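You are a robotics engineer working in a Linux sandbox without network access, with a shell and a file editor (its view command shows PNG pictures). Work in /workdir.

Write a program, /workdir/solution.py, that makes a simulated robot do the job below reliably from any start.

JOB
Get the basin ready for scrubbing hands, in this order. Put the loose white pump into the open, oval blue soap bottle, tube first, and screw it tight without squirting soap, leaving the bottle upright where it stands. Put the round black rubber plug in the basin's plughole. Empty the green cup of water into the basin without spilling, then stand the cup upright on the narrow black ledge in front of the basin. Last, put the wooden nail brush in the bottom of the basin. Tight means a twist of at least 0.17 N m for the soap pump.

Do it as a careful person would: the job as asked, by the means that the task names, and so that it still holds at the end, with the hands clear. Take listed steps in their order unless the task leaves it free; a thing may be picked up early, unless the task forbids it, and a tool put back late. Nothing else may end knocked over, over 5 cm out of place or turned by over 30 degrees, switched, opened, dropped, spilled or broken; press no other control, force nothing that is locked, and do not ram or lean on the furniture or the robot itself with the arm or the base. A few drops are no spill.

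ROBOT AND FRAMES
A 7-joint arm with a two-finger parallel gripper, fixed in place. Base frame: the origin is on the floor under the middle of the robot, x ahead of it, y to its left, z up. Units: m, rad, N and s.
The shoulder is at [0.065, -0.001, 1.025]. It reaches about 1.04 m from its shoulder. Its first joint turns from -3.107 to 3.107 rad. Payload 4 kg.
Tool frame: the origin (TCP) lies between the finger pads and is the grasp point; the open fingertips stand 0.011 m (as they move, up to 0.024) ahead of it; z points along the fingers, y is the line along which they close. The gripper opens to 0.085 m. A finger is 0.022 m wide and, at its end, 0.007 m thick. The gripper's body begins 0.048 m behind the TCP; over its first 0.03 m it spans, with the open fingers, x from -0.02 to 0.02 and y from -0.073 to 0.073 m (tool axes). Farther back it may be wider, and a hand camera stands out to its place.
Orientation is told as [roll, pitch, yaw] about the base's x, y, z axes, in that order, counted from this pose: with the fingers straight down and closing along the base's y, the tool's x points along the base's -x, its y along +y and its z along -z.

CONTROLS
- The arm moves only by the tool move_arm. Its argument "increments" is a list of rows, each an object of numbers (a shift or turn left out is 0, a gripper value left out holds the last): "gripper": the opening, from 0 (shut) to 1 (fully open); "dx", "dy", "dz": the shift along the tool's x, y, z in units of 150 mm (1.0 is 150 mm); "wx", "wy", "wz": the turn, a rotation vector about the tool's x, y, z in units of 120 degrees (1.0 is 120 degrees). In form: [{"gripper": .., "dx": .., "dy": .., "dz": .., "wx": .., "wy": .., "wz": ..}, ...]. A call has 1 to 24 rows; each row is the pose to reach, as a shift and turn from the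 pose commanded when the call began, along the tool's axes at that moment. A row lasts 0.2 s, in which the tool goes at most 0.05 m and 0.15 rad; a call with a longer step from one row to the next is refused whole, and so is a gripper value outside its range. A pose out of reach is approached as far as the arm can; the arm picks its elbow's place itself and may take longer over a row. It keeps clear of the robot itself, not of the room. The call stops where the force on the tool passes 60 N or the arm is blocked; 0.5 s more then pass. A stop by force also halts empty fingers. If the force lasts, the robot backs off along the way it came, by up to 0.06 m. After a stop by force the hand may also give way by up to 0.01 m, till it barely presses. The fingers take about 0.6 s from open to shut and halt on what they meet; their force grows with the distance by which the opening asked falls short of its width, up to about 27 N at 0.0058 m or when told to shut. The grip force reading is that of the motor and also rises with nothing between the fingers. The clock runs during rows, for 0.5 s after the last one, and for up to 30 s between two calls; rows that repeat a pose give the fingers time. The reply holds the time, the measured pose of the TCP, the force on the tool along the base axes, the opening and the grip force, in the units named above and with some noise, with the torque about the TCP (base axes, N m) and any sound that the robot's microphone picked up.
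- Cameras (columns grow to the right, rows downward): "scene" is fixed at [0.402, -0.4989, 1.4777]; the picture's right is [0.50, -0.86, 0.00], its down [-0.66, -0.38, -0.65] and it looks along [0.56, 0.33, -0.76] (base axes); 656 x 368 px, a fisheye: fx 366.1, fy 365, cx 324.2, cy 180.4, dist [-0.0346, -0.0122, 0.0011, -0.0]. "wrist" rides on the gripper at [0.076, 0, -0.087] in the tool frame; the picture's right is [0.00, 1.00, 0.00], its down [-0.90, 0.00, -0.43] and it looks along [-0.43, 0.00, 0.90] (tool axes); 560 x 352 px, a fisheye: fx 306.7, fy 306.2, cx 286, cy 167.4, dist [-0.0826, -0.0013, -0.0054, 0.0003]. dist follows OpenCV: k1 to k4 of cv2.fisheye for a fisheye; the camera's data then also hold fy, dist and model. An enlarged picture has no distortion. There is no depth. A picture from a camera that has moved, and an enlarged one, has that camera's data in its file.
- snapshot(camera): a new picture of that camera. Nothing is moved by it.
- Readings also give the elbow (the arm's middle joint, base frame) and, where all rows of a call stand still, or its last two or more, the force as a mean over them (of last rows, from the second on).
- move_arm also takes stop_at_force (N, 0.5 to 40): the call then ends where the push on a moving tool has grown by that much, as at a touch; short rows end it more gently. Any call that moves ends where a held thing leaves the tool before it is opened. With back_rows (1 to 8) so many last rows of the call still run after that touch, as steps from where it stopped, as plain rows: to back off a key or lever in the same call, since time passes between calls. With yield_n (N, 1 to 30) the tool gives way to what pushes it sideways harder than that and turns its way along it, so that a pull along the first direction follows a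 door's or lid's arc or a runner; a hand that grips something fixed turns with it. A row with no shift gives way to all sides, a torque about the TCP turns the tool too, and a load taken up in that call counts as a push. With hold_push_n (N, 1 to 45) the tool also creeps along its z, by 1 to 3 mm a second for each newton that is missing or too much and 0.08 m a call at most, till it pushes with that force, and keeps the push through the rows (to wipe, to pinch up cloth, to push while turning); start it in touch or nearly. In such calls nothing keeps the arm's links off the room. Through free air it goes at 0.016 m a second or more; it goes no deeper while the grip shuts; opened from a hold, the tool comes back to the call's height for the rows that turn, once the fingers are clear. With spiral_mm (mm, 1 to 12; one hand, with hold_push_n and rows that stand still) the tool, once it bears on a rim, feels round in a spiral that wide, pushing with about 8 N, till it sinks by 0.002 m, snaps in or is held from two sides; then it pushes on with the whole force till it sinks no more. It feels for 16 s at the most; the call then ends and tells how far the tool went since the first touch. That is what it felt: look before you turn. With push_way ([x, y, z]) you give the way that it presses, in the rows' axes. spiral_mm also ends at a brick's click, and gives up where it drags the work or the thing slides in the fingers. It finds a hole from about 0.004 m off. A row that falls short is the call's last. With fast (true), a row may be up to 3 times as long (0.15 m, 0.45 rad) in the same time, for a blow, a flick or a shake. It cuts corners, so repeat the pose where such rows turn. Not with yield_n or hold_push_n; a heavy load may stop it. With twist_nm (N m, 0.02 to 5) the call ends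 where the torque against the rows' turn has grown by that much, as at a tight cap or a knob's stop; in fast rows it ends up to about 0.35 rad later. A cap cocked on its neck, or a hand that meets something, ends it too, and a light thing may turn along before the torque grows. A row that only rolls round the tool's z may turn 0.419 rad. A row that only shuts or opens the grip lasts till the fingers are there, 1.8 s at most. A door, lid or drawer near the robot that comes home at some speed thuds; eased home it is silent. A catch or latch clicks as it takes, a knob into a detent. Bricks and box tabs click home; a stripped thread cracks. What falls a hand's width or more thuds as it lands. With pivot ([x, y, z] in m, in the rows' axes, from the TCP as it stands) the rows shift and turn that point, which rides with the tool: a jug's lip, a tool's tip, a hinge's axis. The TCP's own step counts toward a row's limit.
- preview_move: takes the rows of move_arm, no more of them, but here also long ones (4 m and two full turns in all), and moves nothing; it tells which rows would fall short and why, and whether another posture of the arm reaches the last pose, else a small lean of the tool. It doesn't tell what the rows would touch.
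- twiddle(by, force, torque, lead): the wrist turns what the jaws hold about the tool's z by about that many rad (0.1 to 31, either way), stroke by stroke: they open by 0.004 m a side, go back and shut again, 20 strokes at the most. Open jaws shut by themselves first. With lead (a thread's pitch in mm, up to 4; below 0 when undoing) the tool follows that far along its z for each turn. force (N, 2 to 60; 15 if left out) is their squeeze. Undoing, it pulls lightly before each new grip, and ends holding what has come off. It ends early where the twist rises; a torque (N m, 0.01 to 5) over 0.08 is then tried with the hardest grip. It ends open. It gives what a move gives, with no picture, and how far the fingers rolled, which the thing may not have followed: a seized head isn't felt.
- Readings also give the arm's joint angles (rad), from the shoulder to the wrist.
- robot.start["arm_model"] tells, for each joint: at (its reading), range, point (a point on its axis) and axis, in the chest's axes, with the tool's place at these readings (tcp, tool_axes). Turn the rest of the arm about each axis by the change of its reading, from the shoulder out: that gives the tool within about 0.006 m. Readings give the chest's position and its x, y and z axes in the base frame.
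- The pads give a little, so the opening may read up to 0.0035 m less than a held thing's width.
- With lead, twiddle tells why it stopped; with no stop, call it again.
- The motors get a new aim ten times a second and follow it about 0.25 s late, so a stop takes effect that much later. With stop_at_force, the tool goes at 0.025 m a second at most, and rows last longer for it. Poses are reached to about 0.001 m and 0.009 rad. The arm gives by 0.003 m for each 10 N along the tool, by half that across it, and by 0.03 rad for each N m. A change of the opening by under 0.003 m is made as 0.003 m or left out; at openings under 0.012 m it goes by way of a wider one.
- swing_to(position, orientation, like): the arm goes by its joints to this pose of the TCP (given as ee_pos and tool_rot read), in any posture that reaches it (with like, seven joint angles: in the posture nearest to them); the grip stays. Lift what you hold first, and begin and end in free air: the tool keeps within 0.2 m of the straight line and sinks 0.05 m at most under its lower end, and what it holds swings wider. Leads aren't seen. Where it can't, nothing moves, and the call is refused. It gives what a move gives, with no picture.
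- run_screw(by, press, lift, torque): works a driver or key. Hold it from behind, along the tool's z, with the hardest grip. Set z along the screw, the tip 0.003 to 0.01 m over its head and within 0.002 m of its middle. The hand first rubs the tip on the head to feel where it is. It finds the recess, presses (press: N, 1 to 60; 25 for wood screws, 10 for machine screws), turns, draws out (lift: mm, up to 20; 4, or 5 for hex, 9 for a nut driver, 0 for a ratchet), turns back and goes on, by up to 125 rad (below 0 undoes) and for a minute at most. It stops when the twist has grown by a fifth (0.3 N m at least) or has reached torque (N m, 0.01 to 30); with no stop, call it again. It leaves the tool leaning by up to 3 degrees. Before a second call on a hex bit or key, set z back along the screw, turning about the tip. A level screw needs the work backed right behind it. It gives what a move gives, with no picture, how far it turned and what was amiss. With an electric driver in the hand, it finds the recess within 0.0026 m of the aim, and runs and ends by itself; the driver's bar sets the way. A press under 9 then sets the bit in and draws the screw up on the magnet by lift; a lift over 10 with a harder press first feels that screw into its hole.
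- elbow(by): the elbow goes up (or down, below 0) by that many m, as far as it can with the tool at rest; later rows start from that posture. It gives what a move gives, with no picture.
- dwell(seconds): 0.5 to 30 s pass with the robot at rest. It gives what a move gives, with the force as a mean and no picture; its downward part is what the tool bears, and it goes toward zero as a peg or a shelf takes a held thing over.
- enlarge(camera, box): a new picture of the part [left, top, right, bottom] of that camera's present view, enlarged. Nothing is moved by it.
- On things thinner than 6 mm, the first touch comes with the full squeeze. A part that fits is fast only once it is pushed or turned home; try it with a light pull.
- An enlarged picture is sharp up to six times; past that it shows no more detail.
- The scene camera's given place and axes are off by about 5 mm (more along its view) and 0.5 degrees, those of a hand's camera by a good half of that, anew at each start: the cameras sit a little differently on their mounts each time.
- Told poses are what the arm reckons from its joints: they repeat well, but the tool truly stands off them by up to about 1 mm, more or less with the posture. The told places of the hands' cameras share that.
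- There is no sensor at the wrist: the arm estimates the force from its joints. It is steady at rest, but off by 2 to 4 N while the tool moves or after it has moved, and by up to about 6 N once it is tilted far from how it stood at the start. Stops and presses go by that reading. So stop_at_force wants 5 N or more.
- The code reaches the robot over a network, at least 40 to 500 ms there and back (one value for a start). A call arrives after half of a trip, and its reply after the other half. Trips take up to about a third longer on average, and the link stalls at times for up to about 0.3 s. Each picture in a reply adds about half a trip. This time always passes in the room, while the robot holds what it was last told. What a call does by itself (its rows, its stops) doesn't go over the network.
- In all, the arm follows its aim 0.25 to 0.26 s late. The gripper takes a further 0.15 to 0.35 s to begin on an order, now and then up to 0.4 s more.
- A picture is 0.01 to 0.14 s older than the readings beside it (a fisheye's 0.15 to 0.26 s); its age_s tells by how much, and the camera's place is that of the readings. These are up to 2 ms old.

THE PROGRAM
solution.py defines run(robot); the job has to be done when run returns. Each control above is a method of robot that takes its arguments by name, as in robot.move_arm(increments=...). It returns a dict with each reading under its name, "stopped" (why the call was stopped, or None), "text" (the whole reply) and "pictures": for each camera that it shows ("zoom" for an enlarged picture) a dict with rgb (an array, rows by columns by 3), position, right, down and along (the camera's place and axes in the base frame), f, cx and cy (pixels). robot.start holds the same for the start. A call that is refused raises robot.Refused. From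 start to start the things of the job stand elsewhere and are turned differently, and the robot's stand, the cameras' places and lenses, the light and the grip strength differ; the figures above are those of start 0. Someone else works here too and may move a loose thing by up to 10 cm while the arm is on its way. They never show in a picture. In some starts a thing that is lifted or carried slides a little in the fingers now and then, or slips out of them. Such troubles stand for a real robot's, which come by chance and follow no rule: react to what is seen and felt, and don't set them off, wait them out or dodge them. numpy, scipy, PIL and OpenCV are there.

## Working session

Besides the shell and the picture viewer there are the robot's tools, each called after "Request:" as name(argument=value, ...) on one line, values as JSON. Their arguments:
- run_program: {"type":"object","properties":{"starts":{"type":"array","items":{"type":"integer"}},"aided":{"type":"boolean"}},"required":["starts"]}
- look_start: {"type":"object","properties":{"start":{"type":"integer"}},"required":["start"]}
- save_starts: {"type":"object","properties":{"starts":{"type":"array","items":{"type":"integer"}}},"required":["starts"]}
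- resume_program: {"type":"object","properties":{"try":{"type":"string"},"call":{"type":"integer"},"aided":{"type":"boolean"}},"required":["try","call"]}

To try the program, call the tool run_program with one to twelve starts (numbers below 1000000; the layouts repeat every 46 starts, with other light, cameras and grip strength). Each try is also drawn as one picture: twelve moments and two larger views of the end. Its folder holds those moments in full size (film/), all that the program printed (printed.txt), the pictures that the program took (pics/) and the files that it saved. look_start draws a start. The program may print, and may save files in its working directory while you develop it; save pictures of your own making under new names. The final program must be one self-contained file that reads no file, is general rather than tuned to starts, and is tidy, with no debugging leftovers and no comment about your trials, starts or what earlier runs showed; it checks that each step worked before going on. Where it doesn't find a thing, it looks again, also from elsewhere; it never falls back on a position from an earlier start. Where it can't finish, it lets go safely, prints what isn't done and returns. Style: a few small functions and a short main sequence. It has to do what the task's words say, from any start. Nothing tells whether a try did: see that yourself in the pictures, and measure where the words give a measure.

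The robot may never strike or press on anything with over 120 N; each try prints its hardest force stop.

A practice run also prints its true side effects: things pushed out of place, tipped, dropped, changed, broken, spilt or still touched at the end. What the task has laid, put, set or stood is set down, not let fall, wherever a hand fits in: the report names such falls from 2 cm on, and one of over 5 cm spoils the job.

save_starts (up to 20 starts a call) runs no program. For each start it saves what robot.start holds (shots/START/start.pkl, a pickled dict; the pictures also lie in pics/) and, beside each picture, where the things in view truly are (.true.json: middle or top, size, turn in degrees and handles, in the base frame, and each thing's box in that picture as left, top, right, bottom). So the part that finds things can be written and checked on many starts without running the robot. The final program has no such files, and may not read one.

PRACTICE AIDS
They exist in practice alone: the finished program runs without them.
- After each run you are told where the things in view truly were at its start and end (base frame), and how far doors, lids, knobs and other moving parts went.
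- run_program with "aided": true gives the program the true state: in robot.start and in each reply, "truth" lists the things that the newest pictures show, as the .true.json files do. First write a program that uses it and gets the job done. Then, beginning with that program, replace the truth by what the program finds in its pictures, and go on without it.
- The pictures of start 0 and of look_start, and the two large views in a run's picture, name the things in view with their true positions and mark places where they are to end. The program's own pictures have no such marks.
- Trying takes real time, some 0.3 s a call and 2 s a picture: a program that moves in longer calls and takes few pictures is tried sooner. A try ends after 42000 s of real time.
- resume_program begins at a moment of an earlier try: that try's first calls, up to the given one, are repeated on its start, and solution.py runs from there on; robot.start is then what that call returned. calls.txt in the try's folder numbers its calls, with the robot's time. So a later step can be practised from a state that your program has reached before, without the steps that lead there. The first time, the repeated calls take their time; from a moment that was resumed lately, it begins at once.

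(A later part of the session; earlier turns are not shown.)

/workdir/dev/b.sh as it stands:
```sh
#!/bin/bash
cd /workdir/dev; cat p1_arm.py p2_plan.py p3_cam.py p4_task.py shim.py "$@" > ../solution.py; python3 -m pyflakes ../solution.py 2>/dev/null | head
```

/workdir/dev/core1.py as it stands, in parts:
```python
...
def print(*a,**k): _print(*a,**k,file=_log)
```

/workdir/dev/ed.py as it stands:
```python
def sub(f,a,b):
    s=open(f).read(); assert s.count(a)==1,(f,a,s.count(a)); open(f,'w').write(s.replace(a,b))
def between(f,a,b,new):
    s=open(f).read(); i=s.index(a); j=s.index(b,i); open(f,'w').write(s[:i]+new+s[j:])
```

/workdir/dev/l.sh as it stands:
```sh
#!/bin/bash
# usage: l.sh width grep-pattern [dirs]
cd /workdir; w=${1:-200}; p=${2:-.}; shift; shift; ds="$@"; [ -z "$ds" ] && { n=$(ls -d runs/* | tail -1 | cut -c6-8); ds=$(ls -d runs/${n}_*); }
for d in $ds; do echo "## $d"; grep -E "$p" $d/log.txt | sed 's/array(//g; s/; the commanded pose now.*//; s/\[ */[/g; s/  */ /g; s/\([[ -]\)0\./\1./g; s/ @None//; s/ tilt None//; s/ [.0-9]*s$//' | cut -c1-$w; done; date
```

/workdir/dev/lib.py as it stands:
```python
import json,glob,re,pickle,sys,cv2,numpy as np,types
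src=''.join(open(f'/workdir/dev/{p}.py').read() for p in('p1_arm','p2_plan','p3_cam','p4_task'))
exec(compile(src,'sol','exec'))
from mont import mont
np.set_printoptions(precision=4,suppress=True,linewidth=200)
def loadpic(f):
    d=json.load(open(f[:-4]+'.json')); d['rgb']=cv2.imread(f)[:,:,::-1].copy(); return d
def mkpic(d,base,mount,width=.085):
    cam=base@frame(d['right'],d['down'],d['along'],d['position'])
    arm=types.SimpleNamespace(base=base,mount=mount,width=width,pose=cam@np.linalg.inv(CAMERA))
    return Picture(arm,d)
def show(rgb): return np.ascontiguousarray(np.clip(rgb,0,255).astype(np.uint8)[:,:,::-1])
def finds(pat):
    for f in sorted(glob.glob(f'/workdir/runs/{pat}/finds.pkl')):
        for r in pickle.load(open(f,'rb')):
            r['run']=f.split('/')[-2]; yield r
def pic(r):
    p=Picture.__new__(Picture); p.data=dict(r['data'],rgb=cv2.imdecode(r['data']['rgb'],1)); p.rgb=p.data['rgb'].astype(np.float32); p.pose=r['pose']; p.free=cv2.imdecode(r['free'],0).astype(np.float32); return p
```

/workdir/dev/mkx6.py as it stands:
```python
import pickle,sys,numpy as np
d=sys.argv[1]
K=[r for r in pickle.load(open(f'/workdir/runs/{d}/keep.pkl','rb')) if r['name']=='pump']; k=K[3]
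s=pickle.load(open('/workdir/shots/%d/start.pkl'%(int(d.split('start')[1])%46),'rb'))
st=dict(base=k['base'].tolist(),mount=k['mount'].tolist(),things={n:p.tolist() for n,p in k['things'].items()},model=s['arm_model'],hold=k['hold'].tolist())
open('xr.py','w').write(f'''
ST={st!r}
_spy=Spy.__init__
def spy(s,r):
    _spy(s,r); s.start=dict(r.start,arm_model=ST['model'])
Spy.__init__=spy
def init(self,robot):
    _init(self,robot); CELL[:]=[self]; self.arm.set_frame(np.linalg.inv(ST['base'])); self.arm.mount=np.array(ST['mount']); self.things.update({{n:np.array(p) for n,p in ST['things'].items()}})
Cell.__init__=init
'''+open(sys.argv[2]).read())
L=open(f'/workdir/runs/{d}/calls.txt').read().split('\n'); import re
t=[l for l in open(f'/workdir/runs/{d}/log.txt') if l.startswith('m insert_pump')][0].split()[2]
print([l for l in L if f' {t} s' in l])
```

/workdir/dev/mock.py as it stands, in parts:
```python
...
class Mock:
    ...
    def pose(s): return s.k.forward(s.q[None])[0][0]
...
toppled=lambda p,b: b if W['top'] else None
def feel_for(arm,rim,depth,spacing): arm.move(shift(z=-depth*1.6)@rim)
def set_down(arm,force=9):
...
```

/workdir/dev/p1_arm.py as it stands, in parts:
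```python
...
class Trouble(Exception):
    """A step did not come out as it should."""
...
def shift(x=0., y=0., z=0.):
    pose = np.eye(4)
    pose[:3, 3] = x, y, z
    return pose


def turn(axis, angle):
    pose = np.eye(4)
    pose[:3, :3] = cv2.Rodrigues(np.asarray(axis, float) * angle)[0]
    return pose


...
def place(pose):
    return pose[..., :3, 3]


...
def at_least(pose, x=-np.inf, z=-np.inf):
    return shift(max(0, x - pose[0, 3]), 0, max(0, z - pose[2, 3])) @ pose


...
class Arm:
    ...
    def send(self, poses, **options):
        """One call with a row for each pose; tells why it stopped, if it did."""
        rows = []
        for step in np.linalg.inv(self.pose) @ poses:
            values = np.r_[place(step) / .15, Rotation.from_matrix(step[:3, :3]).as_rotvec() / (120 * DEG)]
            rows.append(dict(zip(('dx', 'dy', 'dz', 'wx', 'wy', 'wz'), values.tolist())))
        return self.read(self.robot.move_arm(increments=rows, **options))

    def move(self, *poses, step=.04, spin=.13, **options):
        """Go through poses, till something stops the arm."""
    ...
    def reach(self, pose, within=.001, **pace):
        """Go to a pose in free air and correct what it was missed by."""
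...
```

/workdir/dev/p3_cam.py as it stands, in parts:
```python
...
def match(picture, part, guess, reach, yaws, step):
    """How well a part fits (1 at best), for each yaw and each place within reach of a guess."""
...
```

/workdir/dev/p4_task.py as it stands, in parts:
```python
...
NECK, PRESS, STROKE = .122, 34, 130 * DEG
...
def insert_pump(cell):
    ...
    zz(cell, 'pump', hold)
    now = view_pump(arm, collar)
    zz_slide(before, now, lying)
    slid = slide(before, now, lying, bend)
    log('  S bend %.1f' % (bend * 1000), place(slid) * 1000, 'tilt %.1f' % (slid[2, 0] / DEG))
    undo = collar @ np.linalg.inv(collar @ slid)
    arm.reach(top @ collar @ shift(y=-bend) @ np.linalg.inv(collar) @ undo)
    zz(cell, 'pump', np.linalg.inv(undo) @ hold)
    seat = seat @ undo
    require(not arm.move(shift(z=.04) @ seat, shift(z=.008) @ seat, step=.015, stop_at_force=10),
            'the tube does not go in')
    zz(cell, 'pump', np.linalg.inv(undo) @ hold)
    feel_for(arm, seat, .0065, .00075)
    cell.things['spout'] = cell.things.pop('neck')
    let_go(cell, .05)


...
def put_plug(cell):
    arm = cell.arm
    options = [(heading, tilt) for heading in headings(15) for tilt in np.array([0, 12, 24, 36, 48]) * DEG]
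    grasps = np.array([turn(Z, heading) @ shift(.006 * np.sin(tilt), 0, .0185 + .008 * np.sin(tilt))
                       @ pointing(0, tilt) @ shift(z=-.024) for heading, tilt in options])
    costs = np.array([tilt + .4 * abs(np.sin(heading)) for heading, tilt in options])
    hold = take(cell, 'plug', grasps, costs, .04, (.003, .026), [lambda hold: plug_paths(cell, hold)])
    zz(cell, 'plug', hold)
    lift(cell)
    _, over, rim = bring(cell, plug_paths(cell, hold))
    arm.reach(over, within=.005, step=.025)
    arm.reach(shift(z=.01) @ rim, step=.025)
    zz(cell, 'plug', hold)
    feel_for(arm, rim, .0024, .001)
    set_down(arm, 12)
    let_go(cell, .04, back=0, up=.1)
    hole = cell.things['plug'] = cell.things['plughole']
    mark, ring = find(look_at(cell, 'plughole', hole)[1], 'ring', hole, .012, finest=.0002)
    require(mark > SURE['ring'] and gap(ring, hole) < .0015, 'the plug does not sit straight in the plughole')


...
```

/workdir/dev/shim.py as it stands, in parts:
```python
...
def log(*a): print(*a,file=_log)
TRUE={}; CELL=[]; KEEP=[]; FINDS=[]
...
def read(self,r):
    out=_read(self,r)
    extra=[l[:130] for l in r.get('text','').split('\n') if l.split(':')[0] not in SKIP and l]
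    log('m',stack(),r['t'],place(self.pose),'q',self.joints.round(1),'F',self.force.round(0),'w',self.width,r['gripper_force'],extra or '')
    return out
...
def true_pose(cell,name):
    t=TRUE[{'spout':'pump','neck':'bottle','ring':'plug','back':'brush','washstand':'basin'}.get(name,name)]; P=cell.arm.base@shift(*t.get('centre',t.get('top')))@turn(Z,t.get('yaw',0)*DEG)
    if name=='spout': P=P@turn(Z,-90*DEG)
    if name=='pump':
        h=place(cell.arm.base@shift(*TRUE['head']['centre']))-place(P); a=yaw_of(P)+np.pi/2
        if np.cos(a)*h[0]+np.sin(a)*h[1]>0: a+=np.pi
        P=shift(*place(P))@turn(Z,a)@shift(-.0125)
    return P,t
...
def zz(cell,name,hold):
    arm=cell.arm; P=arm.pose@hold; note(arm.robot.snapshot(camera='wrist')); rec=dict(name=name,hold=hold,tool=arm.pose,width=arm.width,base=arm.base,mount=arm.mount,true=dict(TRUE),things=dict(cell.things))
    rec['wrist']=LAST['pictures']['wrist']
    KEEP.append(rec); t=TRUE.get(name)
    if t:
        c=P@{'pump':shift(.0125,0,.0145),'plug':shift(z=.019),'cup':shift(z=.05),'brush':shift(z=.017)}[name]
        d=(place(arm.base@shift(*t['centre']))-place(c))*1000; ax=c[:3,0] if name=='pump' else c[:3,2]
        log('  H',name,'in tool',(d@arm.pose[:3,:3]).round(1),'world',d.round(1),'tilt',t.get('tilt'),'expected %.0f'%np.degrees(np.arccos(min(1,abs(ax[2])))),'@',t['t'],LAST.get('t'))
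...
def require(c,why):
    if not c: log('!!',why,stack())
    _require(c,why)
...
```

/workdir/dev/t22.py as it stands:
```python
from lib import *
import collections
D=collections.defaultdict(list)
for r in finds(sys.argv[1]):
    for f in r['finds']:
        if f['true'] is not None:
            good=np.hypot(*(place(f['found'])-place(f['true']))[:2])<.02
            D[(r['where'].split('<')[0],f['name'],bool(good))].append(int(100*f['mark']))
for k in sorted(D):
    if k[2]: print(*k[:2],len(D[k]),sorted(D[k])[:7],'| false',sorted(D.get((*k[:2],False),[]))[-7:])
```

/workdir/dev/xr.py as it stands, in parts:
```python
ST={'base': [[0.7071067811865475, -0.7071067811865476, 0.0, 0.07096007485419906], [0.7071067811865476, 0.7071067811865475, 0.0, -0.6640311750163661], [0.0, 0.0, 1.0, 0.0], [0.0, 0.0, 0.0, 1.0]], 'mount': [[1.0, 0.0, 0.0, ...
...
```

```bash
cd /workdir && cat > dev/dabs.py <<'E'
import sys,re,glob
who=sys.argv[1]
for d in sorted(sum((glob.glob('/workdir/runs/'+p) for p in sys.argv[2:]),[])):
    try: L=open(d+'/log.txt').read().split('\n')
    except FileNotFoundError: continue
    out=[]; zs=[]
    for l in L:
        if l.startswith('m feel_for<'+who):
            if 'stopped' in l: zs.append(float(re.search(r'\[([^\]]*)\]',l).group(1).split()[2])*1000)
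        elif l.startswith('m ') and zs: out.append('(%d) %.1f: '%(len(zs),zs[0])+' '.join('%.1f'%(z-zs[0]) for z in zs[1:14])); zs=[]
    if out: print(d[14:],' | '.join(out))
E
python3 dev/dabs.py put_plug '03[0-9]*' '045*'; cd dev; ./l.sh 230 'lift<|!! what' runs/045_start217 runs/045_start222
```

```text
037_start200 (1) 815.2: 
037_start201 (1) 815.1: 
037_start212 (1) 815.9: 
037_start213 (1) 816.7: 
037_start217 (1) 814.5:  | (1) 814.7:  | (1) 814.3:  | (1) 814.5: 
037_start218 (1) 815.8:  | (1) 815.7:  | (1) 815.4:  | (1) 815.9: 
045_start217 (1) 815.0: 
045_start218 (1) 816.8: 
045_start219 (1) 816.3: 
045_start220 (1) 814.4: 
045_start222 (1) 816.5: 
## runs/045_start217
m lift<put_plug 627.6 [.2468 -.2456 .8814] q [.6 .4 -. 2. -. .8 .2] F [-2. -2. -1.] w .0 28.6 ['stopped in row 6: the held thing left the tool; the commanded pose is now the measured one']
!! what was gripped is not lifted lift<put_plug
m lift<put_plug 671.6 [.2631 -.2376 .9578] q [.6 .3 .1 1.8 -. 1. -2.7] F [-2. . -1.] w .004 38.3 
m lift<move_brush<put_brush 806.5 [-.1783 -.2663 .9469] q [1.3 .6 -.1 1.5 -.2 1.2 1.9] F [-3. . -2.] w .036 42.0 
## runs/045_start222
m lift<put_plug 442.7 [.27 -.1929 .9583] q [.5 .7 . 1.2 .1 1.5 -2.7] F [2. 2. -3.] w .0039 19.6 
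m lift<move_brush<put_brush 591.4 [-.0844 -.3059 .8495] q [1.1 .5 -.3 1.9 .2 .7 2.3] F [. 1. -2.] w .0 14.6 ['stopped in row 4: the held thing left the tool; the commanded pose is now the measured one']
!! what was gripped is not lifted lift<move_brush<put_brush
m lift<move_brush<put_brush 653.5 [-.084 -.3015 .9486] q [1.2 .4 -.1 1.7 . 1. 2.3] F [1. 2. -4.] w .0378 23.1 
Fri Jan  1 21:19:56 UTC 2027
```

```bash
cd /workdir/dev && cat > x6.py <<'E'
def rub(arm,rim,C,dz,R,turns,n):
    arm.send([at_least(arm.pose,z=rim[2,3]+.004),shift(z=.004)@rim])
    for _ in range(2):
        st=arm.move(shift(z=-.0065)@rim,step=.001,stop_at_force=7)
        z=arm.pose[2,3]-rim[2,3]
        if z<.001: break
    if not st: return z*1000,z*1000,'direct'
    P=[shift(*turn(Z,2*np.pi*turns*k)[:2,0]*R*k,z-dz[i%2])@rim for i,k in enumerate(np.sqrt(np.linspace(1,0,n)))]
    for p in np.array_split(P,n//24): arm.send(p)
    st2=arm.move(shift(z=-.0065)@rim,step=.001,stop_at_force=7)
    return z*1000,(arm.pose[2,3]-rim[2,3])*1000,'miss' if st2 else 'IN'
def exp(cell):
    arm=cell.arm; hold=np.array(ST['hold']); seat=shift(z=-.008)@arm.pose; C=place(cell.things['neck'])+Z*NECK
    u=arm.pose[:3,1]*[1,1,0]; u/=np.linalg.norm(u); v=np.cross(Z,u)
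    zz(cell,'pump',hold); b0=place(true_pose(cell,'bottle')[0]); b=b0
    for f,a in ((rub,((-.0002,.0012),.003,3.7,48)),(rub,((-.0004,.0012),.0035,4.4,72)),(rub,((0,.0016),.003,3.7,48))):
      out=[]
      for eu,ev in ((0,0),(1.5,0),(-1.5,0),(0,1.5),(0,-1.5),(1.2,1.2),(-1.2,-1.2)):
        e=(eu*u+ev*v)/1000+(b-b0)*[1,1,0]
        r=f(arm,shift(*e)@seat,C+e,*a)
        arm.move(shift(z=seat[2,3]+.008-arm.pose[2,3])@arm.pose,step=.004)
        zz(cell,'pump',hold); b=place(true_pose(cell,'bottle')[0])
        out.append('%.1f %s'%(r[0],r[2]))
      log('T',f.__name__,a,out,'bottle',b,TRUE['pump']['tilt'])
STEPS=[(exp,[],'exp')]
def attempt(cell,step,loose): step(cell); return False
E
python3 mkx6.py 045_start221 x6.py && ./b.sh xr.py
```

```text
['57 129.1 s move_arm']
```

Request:
resume_program(try="045_start221", call=57, aided=true)

```text
start 221: the program ran to its end; ended at 321 s after 95 calls; force stops 0; side effects: soap bottle/cap is still touched; picture: runs/050_start221/film.png
truly, at the start (base frame, m): blue soap bottle middle [0.218, 0.37, 0.805], turned -51.0 degrees; rubber basin plug middle [0.361, 0.197, 0.763], turned 99.0 degrees; plughole top [0.384, 0.549, 0.772], turned -45.0 degrees; plastic cup middle [0.569, 0.118, 0.794], turned 6.0 degrees; white basin middle [0.386, 0.556, 0.808], turned -45.0 degrees; nail brush middle [0.054, 0.525, 0.761], turned 77.0 degrees; basin top [0.386, 0.556, 0.78], turned -45.0 degrees
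truly, at the end (base frame, m): blue soap bottle middle [0.218, 0.37, 0.805], turned -50.0 degrees; rubber basin plug middle [0.361, 0.197, 0.763], turned 99.0 degrees; plughole top [0.384, 0.549, 0.772], turned -45.0 degrees; plastic cup middle [0.569, 0.118, 0.794], turned 6.0 degrees; white basin middle [0.386, 0.556, 0.808], turned -45.0 degrees; nail brush middle [0.054, 0.525, 0.761], turned 77.0 degrees; basin top [0.386, 0.556, 0.78], turned -45.0 degrees; soap pump middle [0.219, 0.372, 0.838], turned 140.0 degrees; soap pump head middle [0.223, 0.381, 0.92], slid to -0.0 (shut 0.0, open 0.011); tap knob middle [0.462, 0.626, 1.034], turned to 0.0 degrees (shut 0.0, open 90.0)
truly, parts that move: soap pump head slides from 0 (shut) to 11 (open) mm: -0 at the start, -0 to -0 on the way, -0 at the end; tap knob turns from 0 (shut) to 90 (open) degrees: 0 at the start, 0 to 0 on the way, 0 at the end
Not done: exp
```

```bash
cd /workdir/dev && ./l.sh 220 '^T|FAIL|Error|  H' | sed 's/expected.*//; s/H pump in tool//' | paste - - - | cut -c1-330
```

```text
## runs/050_start221	  [-2.5 .6 .4] world [-1.6 -.4 2. ] tilt 2 	  [-2.4 .9 .1] world [-1.4 -.7 2. ] tilt 2 
  [-1.7 1. .3] world [-1.2 -.7 1.3] tilt 2 	  [-1.9 .9 -.2] world [-.9 -.7 1.8] tilt 2 	  [-2.2 .4 -.5] world [-.7 -.3 2.2] tilt 2 
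  [-2. .7 .4] world [-1.5 -.4 1.6] tilt 2 	  [-2.6 .6 -.4] world [-1. -.4 2.5] tilt 2 	  [-2.5 .5 -.4] world [-.9 -.3 2.4] tilt 2 
T rub ((-.0002, .0012), .003, 3.7, 48) ['-5.0 direct', '-4.7 IN', '-4.6 IN', '-4.7 direct', '-5.2 direct', '-5.1 direct', '-5.0 direct'] bottle [.0136 -.2522 .805 ] 2	  [-2.1 1. -.1] world [-1.1 -.8 1.9] tilt 2 	  [-2.9 .1 -.5] world [-1. .1 2.8] tilt 2 
  [-2.8 1. -. ] world [-1.5 -.7 2.5] tilt 2 	  [-2.1 .5 -.3] world [-.8 -.4 1.9] tilt 2 	  [-2.7 .9 -.6] world [-.9 -.7 2.6] tilt 2 
  [-2.3 .6 .3] world [-1.4 -.4 1.9] tilt 2 	  [-2.8 .7 -.5] world [-1. -.5 2.7] tilt 2 	T rub ((-.0004, .0012), .0035, 4.4, 72) ['-5.2 direct', '-5.1 direct', '-5.1 direct', '-6.8 direct', '-5.1 IN', '-5.1 direct', '-5.3 direct'] bottle [.0136 -.2522 .805 ] 2
  [-2.7 .8 . ] world [-1.5 -.6 2.3] tilt 2 	  [-1.9 .4 -.1] world [-.9 -.3 1.7] tilt 2 	  [-1.9 .9 -.7] world [-.5 -.8 2. ] tilt 2 
  [-2.2 1. -.1] world [-1.2 -.8 2. ] tilt 2 	  [-2.1 .2 -. ] world [-1. -. 1.8] tilt 2 	  [-2.9 .5 -.1] world [-1.3 -.2 2.5] tilt 2 
  [-2.4 .5 -.2] world [-1.1 -.4 2.1] tilt 2 	T rub ((0, .0016), .003, 3.7, 48) ['-5.3 direct', '-5.0 direct', '-4.8 direct', '-6.9 direct', '-4.9 direct', '-5.4 direct', '-4.9 direct'] bottle [.0136 -.2522 .805 ] 2	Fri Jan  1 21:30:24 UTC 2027
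```

```bash
cd /workdir/dev && python3 - <<'E'
from ed import *
sub('x6.py',"    zz(cell,'pump',hold); b0=","    arm.reach(shift(.0035,0,.003)@seat); arm.move(shift(.0035,0,-.015)@seat,step=.001,stop_at_force=8); seat=shift(z=arm.pose[2,3]+.0015-seat[2,3])@seat; log('T level',seat[2,3])\n    zz(cell,'pump',hold); b0=")
E
python3 mkx6.py 045_start221 x6.py && ./b.sh xr.py
```

```text
['57 129.1 s move_arm']
```

Request:
resume_program(try="045_start221", call=57, aided=true)

```text
start 221: the program ran to its end; ended at 563 s after 150 calls; force stops 0; side effects: soap bottle/cap is still touched; picture: runs/051_start221/film.png
truly, at the start (base frame, m): blue soap bottle middle [0.218, 0.37, 0.805], turned -51.0 degrees; rubber basin plug middle [0.361, 0.197, 0.763], turned 99.0 degrees; plughole top [0.384, 0.549, 0.772], turned -45.0 degrees; plastic cup middle [0.569, 0.118, 0.794], turned 6.0 degrees; white basin middle [0.386, 0.556, 0.808], turned -45.0 degrees; nail brush middle [0.054, 0.525, 0.761], turned 77.0 degrees; basin top [0.386, 0.556, 0.78], turned -45.0 degrees
truly, at the end (base frame, m): blue soap bottle middle [0.219, 0.363, 0.805], turned -49.0 degrees; rubber basin plug middle [0.361, 0.197, 0.763], turned 99.0 degrees; plughole top [0.384, 0.549, 0.772], turned -45.0 degrees; plastic cup middle [0.569, 0.118, 0.794], turned 6.0 degrees; white basin middle [0.386, 0.556, 0.808], turned -45.0 degrees; nail brush middle [0.054, 0.525, 0.761], turned 77.0 degrees; basin top [0.386, 0.556, 0.78], turned -45.0 degrees; soap pump middle [0.222, 0.361, 0.837], turned 140.0 degrees; soap pump head middle [0.224, 0.372, 0.919], slid to -0.0 (shut 0.0, open 0.011); tap knob middle [0.462, 0.626, 1.034], turned to 0.0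 degrees (shut 0.0, open 90.0)
truly, parts that move: soap pump head slides from 0 (shut) to 11 (open) mm: -0 at the start, -0 to -0 on the way, -0 at the end; tap knob turns from 0 (shut) to 90 (open) degrees: 0 at the start, 0 to 0 on the way, 0 at the end
Not done: exp
```

```bash
cd /workdir/dev && ./l.sh 260 '^T|FAIL|Error'; ./l.sh 200 '  H' | tail -3
```

```text
## runs/051_start221
T level .8816999999999999
T rub ((-.0002, .0012), .003, 3.7, 48) ['-3.3 IN', '-2.2 miss', '-1.9 miss', '-1.6 IN', '-2.2 miss', '-1.2 miss', '-1.9 miss'] bottle [.0178 -.2536 .805 ] 4
T rub ((-.0004, .0012), .0035, 4.4, 72) ['-6.0 direct', '-1.5 miss', '-1.8 miss', '-1.8 IN', '-2.6 miss', '-1.6 miss', '-2.2 miss'] bottle [.0185 -.2557 .805 ] 4
T rub ((0, .0016), .003, 3.7, 48) ['-6.3 direct', '-2.0 miss', '-1.7 miss', '-2.2 miss', '-3.5 miss', '-2.4 miss', '-3.1 IN'] bottle [.0193 -.2564 .805 ] 4
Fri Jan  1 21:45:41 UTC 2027
 H pump in tool [-1.1 1.3 -4.2] world [2.8 -1.8 3. ] tilt 4 expected 1 @ None None
 H pump in tool [-.8 .4 -4.1] world [3.1 -.9 2.7] tilt 4 expected 1 @ None None
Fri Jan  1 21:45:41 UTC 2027
```

```bash
cd /workdir/dev && python3 - <<'E'
from ed import *
between('p4_task.py',"def feel_for(","def let_go",'''def touch(arm, pose):
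    """Lower what is held through a pose till it has been stopped twice at the same height; gives that height."""
    for _ in range(5):
        before = arm.pose[2, 3]
        require(arm.move(shift(z=-.022) @ pose, step=.002, stop_at_force=8), 'no rim is felt')
        require(arm.width > .002, 'what was held has got away')
        if before - arm.pose[2, 3] < .001:
            break
    return arm.pose[2, 3]


def feel_for(arm, rim, depth):
    """Tap what is held along spirals on a rim till it sinks in by a depth."""
    level, shares = rim[2, 3], np.sqrt(np.linspace(1, 0, 48))
    for count in range(12):
        middle = turn(Z, 2.4 * count)[:2, 0] * .0006 * count ** .5
        arm.send([shift(*middle, arm.pose[2, 3] + .001 - rim[2, 3]) @ rim] * 2)
        height = touch(arm, shift(*middle) @ rim)
        if level - height > depth:
            return
        level = max(level, height)
        taps = [shift(*middle + turn(Z, count + 23 * share)[:2, 0] * .003 * share, height + dip - rim[2, 3]) @ rim
                for share, dip in zip(shares, [.0002, -.0012] * 24)]
        arm.send(taps[:24])
        arm.send(taps[24:])
    raise Trouble('the opening is not found')


''')
E
python3 t22.py '04[5]*' 2>&1 | tail -30 | cut -c1-200; ./l.sh 100 'locate_bottle<.* bottle ' runs/045_start2{17,18,19,20,22} runs/037* | awk '{print $4}' | sort -n | head -8 | tr '\n' ' '
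```

```text
find_washstand washstand 6 [36, 37, 38, 44, 48, 53] | false []
get_bearings basin 6 [63, 64, 70, 70, 72, 75] | false []
look_at bottle 47 [6, 8, 8, 15, 20, 24, 25] | false []
look_at brush 12 [72, 74, 74, 77, 78, 78, 79] | false []
look_at cup 10 [60, 74, 78, 78, 78, 79, 81] | false []
look_at neck 14 [100, 100, 105, 106, 107, 110, 113] | false []
look_at plug 8 [115, 125, 126, 127, 127, 130, 134] | false [18, 24]
look_at plughole 29 [32, 35, 56, 57, 59, 61, 61] | false []
look_at pump 8 [57, 60, 66, 73, 74, 75, 77] | false []
look_at ring 13 [34, 35, 38, 39, 39, 41, 43] | false []
look_at spout 35 [56, 57, 58, 60, 61, 63, 63] | false [59, 63, 64, 65, 66, 67]
still_there brush 18 [67, 67, 76, 80, 86, 86, 87] | false []
still_there cup 15 [71, 75, 80, 80, 83, 83, 83] | false []
still_there plug 21 [88, 100, 110, 114, 117, 118, 118] | false [28, 28]
still_there pump 24 [72, 72, 73, 74, 74, 75, 77] | false []
survey bottle 8 [50, 51, 55, 56, 60, 61, 62] | false []
survey brush 25 [67, 68, 68, 69, 69, 73, 73] | false []
survey cup 19 [63, 65, 65, 66, 66, 67, 67] | false []
survey plug 16 [103, 108, 115, 120, 121, 122, 122] | false []
survey pump 8 [67, 69, 71, 71, 74, 74, 75] | false []
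        
```

```bash
cd /workdir/dev && python3 - <<'E'
from ed import *
sub('p4_task.py',"arm.pose[2, 3] + .001 - rim[2, 3]","arm.pose[2, 3] + .002 - rim[2, 3]")
sub('p4_task.py',"""    seat = seat @ undo
    require(not arm.move(shift(z=.04) @ seat, shift(z=.008) @ seat, step=.015, stop_at_force=10),
            'the tube does not go in')
    zz(cell, 'pump', np.linalg.inv(undo) @ hold)
    feel_for(arm, seat, .0065, .00075)
""","""    seat, off_centre = seat @ undo, seat @ undo @ shift(y=.003)  # off centre, the collar is sure to meet the rim
    require(not arm.move(shift(z=.04) @ seat, shift(z=.008) @ off_centre, step=.015, stop_at_force=10),
            'the tube does not go in')
    zz(cell, 'pump', np.linalg.inv(undo) @ hold)
    feel_for(arm, shift(z=max(touch(arm, off_centre) - seat[2, 3], -.005)) @ seat, .0045)
""")
sub('p4_task.py',"feel_for(arm, rim, .0024, .001)","feel_for(arm, rim, .0024)")
sub('mock.py',"def feel_for(arm,rim,depth,spacing): arm.move(shift(z=-depth*1.6)@rim)","def feel_for(arm,rim,depth): arm.move(shift(z=-depth*2)@rim)\ntouch=lambda arm,pose: pose[2,3]")
E
cat > x7.py <<'E'
STEPS=STEPS[:2]
E
./b.sh x7.py; python3 mock.py 12 '[0]' '[0]'
```

```text
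0 of 1 time 179
```

Request:
run_program(starts=[217,219,221,205,216,223,224,225], aided=true)

```text
start 217: the program ran to its end; ended at 441 s after 208 calls; force stops 0; side effects: none; picture: runs/052_start217/film.png
truly, at the start (base frame, m): blue soap bottle middle [0.218, 0.37, 0.805], turned -51.0 degrees; rubber basin plug middle [0.385, 0.207, 0.763], turned -138.0 degrees; plughole top [0.384, 0.55, 0.772], turned -45.0 degrees; plastic cup middle [0.436, 0.05, 0.794], turned 91.0 degrees; white basin middle [0.386, 0.556, 0.808], turned -45.0 degrees; basin ledge top [0.213, 0.383, 0.744], turned -45.0 degrees; nail brush middle [0.085, 0.495, 0.761], turned -176.0 degrees; basin top [0.386, 0.556, 0.78], turned -45.0 degrees; soap pump middle [0.264, 0.356, 0.758], turned 26.0 degrees; soap pump head middle [0.293, 0.278, 0.755], slid to -0.0 (shut 0.0, open 0.011); tap knob middle [0.461, 0.626, 1.034], turned to 0.0 degrees (shut 0.0, open 90.0)
truly, at the end (base frame, m): blue soap bottle middle [0.218, 0.369, 0.805], turned -55.0 degrees; rubber basin plug middle [0.385, 0.207, 0.763], turned -138.0 degrees; plughole top [0.384, 0.55, 0.772], turned -45.0 degrees; plastic cup middle [0.436, 0.05, 0.794], turned 91.0 degrees; white basin middle [0.386, 0.556, 0.808], turned -45.0 degrees; basin ledge top [0.213, 0.383, 0.744], turned -45.0 degrees; nail brush middle [0.085, 0.495, 0.761], turned -176.0 degrees; basin top [0.386, 0.556, 0.78], turned -45.0 degrees; soap pump head middle [0.217, 0.363, 0.906], slid to -0.0 (shut 0.0, open 0.011); soap pump middle [0.222, 0.379, 0.825], turned 142.0 degrees; tap knob middle [0.461, 0.626, 1.034], turned to 0.0 degrees (shut 0.0, open 90.0)
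truly, parts that move: soap pump head slides from 0 (shut) to 11 (open) mm: -0 at the start, -0 to -0 on the way, -0 at the end; tap knob turns from 0 (shut) to 90 (open) degrees: 0 at the start, 0 to 0 on the way, 0 at the end
insert_pump: the pump has slid too far in the fingers
insert_pump: the opening is not found

start 219: the program ran to its end; ended at 134 s after 67 calls; force stops 0; side effects: none; picture: runs/052_start219/film.png
truly, at the start (base frame, m): blue soap bottle middle [0.324, 0.335, 0.805], turned -51.0 degrees; rubber basin plug middle [0.475, 0.246, 0.763], turned 140.0 degrees; plughole top [0.49, 0.514, 0.772], turned -45.0 degrees; plastic cup middle [0.684, -0.012, 0.794], turned 78.0 degrees; white basin middle [0.492, 0.521, 0.808], turned -45.0 degrees; basin ledge top [0.319, 0.348, 0.744], turned -45.0 degrees; nail brush middle [0.236, 0.485, 0.761], turned -156.0 degrees; basin top [0.492, 0.521, 0.78], turned -45.0 degrees; soap pump head middle [0.399, 0.243, 0.755], slid to -0.0 (shut 0.0, open 0.011); soap pump middle [0.37, 0.321, 0.758], turned 26.0 degrees
truly, at the end (base frame, m): blue soap bottle middle [0.325, 0.335, 0.805], turned -51.0 degrees; rubber basin plug middle [0.475, 0.246, 0.763], turned 140.0 degrees; plughole top [0.49, 0.514, 0.772], turned -45.0 degrees; plastic cup middle [0.684, -0.012, 0.794], turned 78.0 degrees; white basin middle [0.492, 0.521, 0.808], turned -45.0 degrees; basin ledge top [0.319, 0.348, 0.744], turned -45.0 degrees; nail brush middle [0.236, 0.485, 0.761], turned -156.0 degrees; basin top [0.492, 0.521, 0.78], turned -45.0 degrees; soap pump head middle [0.333, 0.339, 0.899], slid to -0.0 (shut 0.0, open 0.011); soap pump middle [0.325, 0.335, 0.817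], turned 121.0 degrees; tap knob middle [0.568, 0.591, 1.034], turned to 0.0 degrees (shut 0.0, open 90.0)
truly, parts that move: soap pump head slides from 0 (shut) to 11 (open) mm: -0 at the start, -0 to -0 on the way, -0 at the end; tap knob turns from 0 (shut) to 90 (open) degrees: 0 at the start, 0 to 0 on the way, 0 at the end

start 221: the program ran to its end; ended at 224 s after 88 calls; force stops 0; side effects: none; picture: runs/052_start221/film.png
truly, at the start (base frame, m): blue soap bottle middle [0.218, 0.37, 0.805], turned -51.0 degrees; rubber basin plug middle [0.361, 0.197, 0.763], turned 99.0 degrees; plughole top [0.384, 0.549, 0.772], turned -45.0 degrees; plastic cup middle [0.569, 0.118, 0.794], turned 6.0 degrees; white basin middle [0.386, 0.556, 0.808], turned -45.0 degrees; nail brush middle [0.054, 0.525, 0.761], turned 77.0 degrees; basin top [0.386, 0.556, 0.78], turned -45.0 degrees
truly, at the end (base frame, m): blue soap bottle middle [0.222, 0.365, 0.805], turned -52.0 degrees; rubber basin plug middle [0.361, 0.197, 0.763], turned 99.0 degrees; plughole top [0.384, 0.549, 0.772], turned -45.0 degrees; plastic cup middle [0.569, 0.118, 0.794], turned 6.0 degrees; white basin middle [0.386, 0.556, 0.808], turned -45.0 degrees; nail brush middle [0.054, 0.525, 0.761], turned 77.0 degrees; basin top [0.386, 0.556, 0.78], turned -45.0 degrees; soap pump head middle [0.228, 0.372, 0.899], slid to -0.0 (shut 0.0, open 0.011); soap pump middle [0.222, 0.365, 0.817], turned 139.0 degrees; tap knob middle [0.462, 0.626, 1.034], turned to 0.0 degrees (shut 0.0, open 90.0)
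truly, parts that move: soap pump head slides from 0 (shut) to 11 (open) mm: -0 at the start, -0 to -0 on the way, -0 at the end; tap knob turns from 0 (shut) to 90 (open) degrees: 0 at the start, 0 to 0 on the way, 0 at the end

start 205: the program ran to its end; ended at 121 s after 63 calls; force stops 0; side effects: none; picture: runs/052_start205/film.png
truly, at the start (base frame, m): blue soap bottle middle [0.289, 0.37, 0.805], turned -51.0 degrees; rubber basin plug middle [0.41, 0.232, 0.763], turned -138.0 degrees; plughole top [0.454, 0.55, 0.772], turned -45.0 degrees; plastic cup middle [0.486, 0.004, 0.794], turned 104.0 degrees; white basin middle [0.457, 0.556, 0.808], turned -45.0 degrees; basin ledge top [0.284, 0.383, 0.744], turned -45.0 degrees; nail brush middle [0.177, 0.529, 0.761], turned -73.0 degrees; basin top [0.457, 0.556, 0.78], turned -45.0 degrees; soap pump middle [0.335, 0.356, 0.758], turned 26.0 degrees; soap pump head middle [0.364, 0.278, 0.755], slid to -0.0 (shut 0.0, open 0.011)
truly, at the end (base frame, m): blue soap bottle middle [0.288, 0.368, 0.805], turned -52.0 degrees; rubber basin plug middle [0.41, 0.232, 0.763], turned -138.0 degrees; plughole top [0.454, 0.55, 0.772], turned -45.0 degrees; plastic cup middle [0.486, 0.004, 0.794], turned 104.0 degrees; white basin middle [0.457, 0.556, 0.808], turned -45.0 degrees; basin ledge top [0.284, 0.383, 0.744], turned -45.0 degrees; nail brush middle [0.177, 0.529, 0.761], turned -73.0 degrees; basin top [0.457, 0.556, 0.78], turned -45.0 degrees; soap pump head middle [0.29, 0.377, 0.899], slid to -0.0 (shut 0.0, open 0.011); soap pump middle [0.288, 0.368, 0.817], turned 160.0 degrees; tap knob middle [0.532, 0.626, 1.034], turned to 0.0 degrees (shut 0.0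, open 90.0)
truly, parts that move: soap pump head slides from 0 (shut) to 11 (open) mm: -0 at the start, -0 to -0 on the way, -0 at the end; tap knob turns from 0 (shut) to 90 (open) degrees: 0 at the start, 0 to 0 on the way, 0 at the end

start 216: the program ran to its end; ended at 118 s after 65 calls; force stops 0; side effects: none; picture: runs/052_start216/film.png
truly, at the start (base frame, m): blue soap bottle middle [0.324, 0.335, 0.805], turned -51.0 degrees; rubber basin plug middle [0.503, 0.175, 0.763], turned 122.0 degrees; plughole top [0.49, 0.514, 0.772], turned -45.0 degrees; plastic cup middle [0.581, 0.032, 0.794], turned 172.0 degrees; white basin middle [0.492, 0.521, 0.808], turned -45.0 degrees; nail brush middle [0.186, 0.451, 0.761], turned -36.0 degrees; basin top [0.492, 0.521, 0.78], turned -45.0 degrees
truly, at the end (base frame, m): blue soap bottle middle [0.323, 0.333, 0.805], turned -51.0 degrees; rubber basin plug middle [0.503, 0.175, 0.763], turned 122.0 degrees; plughole top [0.49, 0.514, 0.772], turned -45.0 degrees; plastic cup middle [0.581, 0.032, 0.794], turned 172.0 degrees; white basin middle [0.492, 0.521, 0.808], turned -45.0 degrees; nail brush middle [0.186, 0.451, 0.761], turned -36.0 degrees; basin top [0.492, 0.521, 0.78], turned -45.0 degrees; soap pump head middle [0.326, 0.341, 0.899], slid to -0.0 (shut 0.0, open 0.011); soap pump middle [0.323, 0.333, 0.817], turned 160.0 degrees; tap knob middle [0.568, 0.591, 1.034], turned to 0.0 degrees (shut 0.0, open 90.0)
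truly, parts that move: tap knob turns from 0 (shut) to 90 (open) degrees: 0 at the start, 0 to 0 on the way, 0 at the end; soap pump head slides from 0 (shut) to 11 (open) mm: -0 at the start, -0 to -0 on the way, -0 at the end

start 223: the program ran to its end; ended at 148 s after 67 calls; force stops 0; side effects: none; picture: runs/052_start223/film.png
truly, at the start (base frame, m): blue soap bottle middle [0.36, 0.37, 0.805], turned -51.0 degrees; rubber basin plug middle [0.517, 0.266, 0.763], turned 40.0 degrees; plughole top [0.525, 0.55, 0.772], turned -45.0 degrees; plastic cup middle [0.496, -0.025, 0.794], turned 46.0 degrees; white basin middle [0.527, 0.556, 0.808], turned -45.0 degrees; basin ledge top [0.355, 0.383, 0.744], turned -45.0 degrees; nail brush middle [0.227, 0.542, 0.761], turned -79.0 degrees; basin top [0.527, 0.556, 0.78], turned -45.0 degrees
truly, at the end (base frame, m): blue soap bottle middle [0.359, 0.371, 0.805], turned -52.0 degrees; rubber basin plug middle [0.517, 0.266, 0.763], turned 40.0 degrees; plughole top [0.525, 0.55, 0.772], turned -45.0 degrees; plastic cup middle [0.496, -0.025, 0.794], turned 46.0 degrees; white basin middle [0.527, 0.556, 0.808], turned -45.0 degrees; basin ledge top [0.355, 0.383, 0.744], turned -45.0 degrees; nail brush middle [0.227, 0.542, 0.761], turned -79.0 degrees; basin top [0.527, 0.556, 0.78], turned -45.0 degrees; soap pump head middle [0.36, 0.362, 0.899], slid to -0.0 (shut 0.0, open 0.011); soap pump middle [0.359, 0.371, 0.817], turned 9.0 degrees; tap knob middle [0.603, 0.626, 1.034], turned to 0.0 degrees (shut 0.0, open 90.0)
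truly, parts that move: tap knob turns from 0 (shut) to 90 (open) degrees: 0 at the start, 0 to 0 on the way, 0 at the end; soap pump head slides from 0 (shut) to 11 (open) mm: -0 at the start, -0 to -0 on the way, -0 at the end

start 224: the program ran to its end; ended at 135 s after 70 calls; force stops 0; side effects: none; picture: runs/052_start224/film.png
truly, at the start (base frame, m): blue soap bottle middle [0.289, 0.37, 0.805], turned -51.0 degrees; rubber basin plug middle [0.481, 0.234, 0.763], turned -17.0 degrees; plughole top [0.454, 0.55, 0.772], turned -45.0 degrees; plastic cup middle [0.422, 0.091, 0.794], turned -55.0 degrees; white basin middle [0.457, 0.556, 0.808], turned -45.0 degrees; nail brush middle [0.202, 0.521, 0.761], turned -61.0 degrees; basin top [0.457, 0.556, 0.78], turned -45.0 degrees; soap pump head middle [0.364, 0.278, 0.755], slid to -0.0 (shut 0.0, open 0.011); tap knob middle [0.532, 0.626, 1.034], turned to 0.0 degrees (shut 0.0, open 90.0); soap pump middle [0.335, 0.356, 0.758], turned 26.0 degrees
truly, at the end (base frame, m): blue soap bottle middle [0.289, 0.372, 0.805], turned -51.0 degrees; rubber basin plug middle [0.481, 0.234, 0.763], turned -17.0 degrees; plughole top [0.454, 0.55, 0.772], turned -45.0 degrees; plastic cup middle [0.422, 0.091, 0.794], turned -55.0 degrees; white basin middle [0.457, 0.556, 0.808], turned -45.0 degrees; nail brush middle [0.202, 0.521, 0.761], turned -61.0 degrees; basin top [0.457, 0.556, 0.78], turned -45.0 degrees; soap pump head middle [0.292, 0.38, 0.899], slid to -0.0 (shut 0.0, open 0.011); soap pump middle [0.289, 0.372, 0.817], turned 160.0 degrees; tap knob middle [0.532, 0.626, 1.034], turned to 0.0 degrees (shut 0.0, open 90.0)
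truly, parts that move: soap pump head slides from 0 (shut) to 11 (open) mm: -0 at the start, -0 to -0 on the way, -0 at the end; tap knob turns from 0 (shut) to 90 (open) degrees: 0 at the start, 0 to 0 on the way, 0 at the end

start 225: the program ran to its end; ended at 240 s after 99 calls; force stops 0; side effects: none; picture: runs/052_start225/film.png
truly, at the start (base frame, m): blue soap bottle middle [0.254, 0.405, 0.805], turned -51.0 degrees; rubber basin plug middle [0.431, 0.29, 0.763], turned -73.0 degrees; plughole top [0.419, 0.585, 0.772], turned -45.0 degrees; plastic cup middle [0.534, -0.057, 0.794], turned -149.0 degrees; white basin middle [0.421, 0.591, 0.808], turned -45.0 degrees; basin ledge top [0.249, 0.419, 0.744], turned -45.0 degrees; nail brush middle [0.144, 0.58, 0.761], turned -70.0 degrees; basin top [0.421, 0.591, 0.78], turned -45.0 degrees; soap pump head middle [0.328, 0.314, 0.755], slid to -0.0 (shut 0.0, open 0.011); soap pump middle [0.299, 0.391, 0.758], turned 26.0 degrees; tap knob middle [0.497, 0.661, 1.034], turned to 0.0 degrees (shut 0.0, open 90.0)
truly, at the end (base frame, m): blue soap bottle middle [0.257, 0.405, 0.805], turned -49.0 degrees; rubber basin plug middle [0.431, 0.29, 0.763], turned -73.0 degrees; plughole top [0.419, 0.585, 0.772], turned -45.0 degrees; plastic cup middle [0.534, -0.057, 0.794], turned -149.0 degrees; white basin middle [0.421, 0.591, 0.808], turned -45.0 degrees; basin ledge top [0.249, 0.419, 0.744], turned -45.0 degrees; nail brush middle [0.144, 0.58, 0.761], turned -70.0 degrees; basin top [0.421, 0.591, 0.78], turned -45.0 degrees; soap pump head middle [0.259, 0.413, 0.899], slid to -0.0 (shut 0.0, open 0.011); soap pump middle [0.257, 0.405, 0.817], turned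 160.0 degrees; tap knob middle [0.497, 0.661, 1.034], turned to 0.0 degrees (shut 0.0, open 90.0)
truly, parts that move: soap pump head slides from 0 (shut) to 11 (open) mm: -0 at the start, -0 to -0 on the way, -0 at the end; tap knob turns from 0 (shut) to 90 (open) degrees: 0 at the start, 0 to 0 on the way, 0 at the end
```

```bash
cd /workdir/dev && cat > dabs.py <<'E'
import sys,re,glob
who=sys.argv[1]
for d in sorted(sum((glob.glob('/workdir/runs/'+p) for p in sys.argv[2:]),[])):
    try: L=open(d+'/log.txt').read().split('\n')
    except FileNotFoundError: continue
    out=[]; zs=[]; z0=None; H=''
    for l in L+['m end']:
        if l.startswith('  H '+who[-4:]): H=re.sub(r'\s+',' ',l.split('world')[1].split('exp')[0])
        if l.startswith('!!') and who[:8] in l and 'refused' not in l: out.append(l[:40])
        if re.match('m (touch<)?(feel_for<)?'+who[:8],l) and ('touch' in l[:9] or 'feel' in l[:9]):
            z=float(re.search(r'\[([^\]]*)\]',l).group(1).split()[2])*1000
            if 'touch' in l[:9]: z0=z0 or z; zs.append('%.1f'%(z-z0))
            elif zs and zs[-1]!='/': zs.append('/')
        elif l.startswith('m ') and zs: out.append(H+' '.join(zs)); zs=[]; z0=None
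    if out: print(d[14:],' | '.join(out))
E
python3 dabs.py insert_pump '052*'; ./l.sh 100 '^  S'
```

```text
052_start205  [-0.8 -0.5 -0.3] tilt 0 0.0 0.1 / -9.1 -9.1
052_start216  [-0. -0.4 -1.8] tilt 0 0.0 -0.1 / -8.8 -8.8
052_start217 !! the pump has slid too far in the fing |  [-0.5 0.9 -3.4] tilt 1 0.0 0.1 / -3.0 -2.9 / -2.9 / -2.8 / -3.0 -3.0 / -3.0 / -2.7 / -2.8 / -3.1 -3.0 / -3.0 / -3.1 / -3.0 / -3.1 / |  [-0.6 -1.5 -3.9] tilt 0 0.0 / -6.0 -6.0
052_start219  [-0.4 -0.3 0.3] tilt 0 0.0 0.1 / -9.6 -9.7
052_start221  [ 2.3 -0.1 2.8] tilt 4 0.0 0.0 / -1.0 -1.0 / -1.4 / -1.4 / -1.2 / -1.2 / -9.5 -9.0
052_start223  [0.3 1.5 3.1] tilt 1 0.0 -0.4 / -16.9 -16.9
052_start224  [-0.4 0.4 -1.3] tilt 1 0.0 -0.1 / -0.2 -0.3 / -9.3 -9.3
052_start225  [-0.7 0.9 -1.9] tilt 0 0.0 0.1 / 0.1 0.2 / 0.1 / 0.2 / 0.0 / 0.5 / 0.1 / 0.1 / 0.1 / -8.9 -8.9
## runs/052_start205
 S bend 1.7 [-1.0248 . -2.1286] tilt -3.3
## runs/052_start216
 S bend 2.6 [. . .] tilt .0
## runs/052_start217
 S bend 1.7 [. . .] tilt .0
 S bend 2.6 [-2.4145 . -2.1603] tilt -4.1
## runs/052_start219
 S bend 4.7 [. . .] tilt .0
## runs/052_start221
 S bend 4.7 [.5889 . -4.1841] tilt -1.3
## runs/052_start223
 S bend 2.6 [. . .] tilt .0
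## runs/052_start224
 S bend 2.1 [. . .] tilt .0
## runs/052_start225
 S bend 3.4 [. . .] tilt .0
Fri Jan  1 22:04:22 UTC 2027
```

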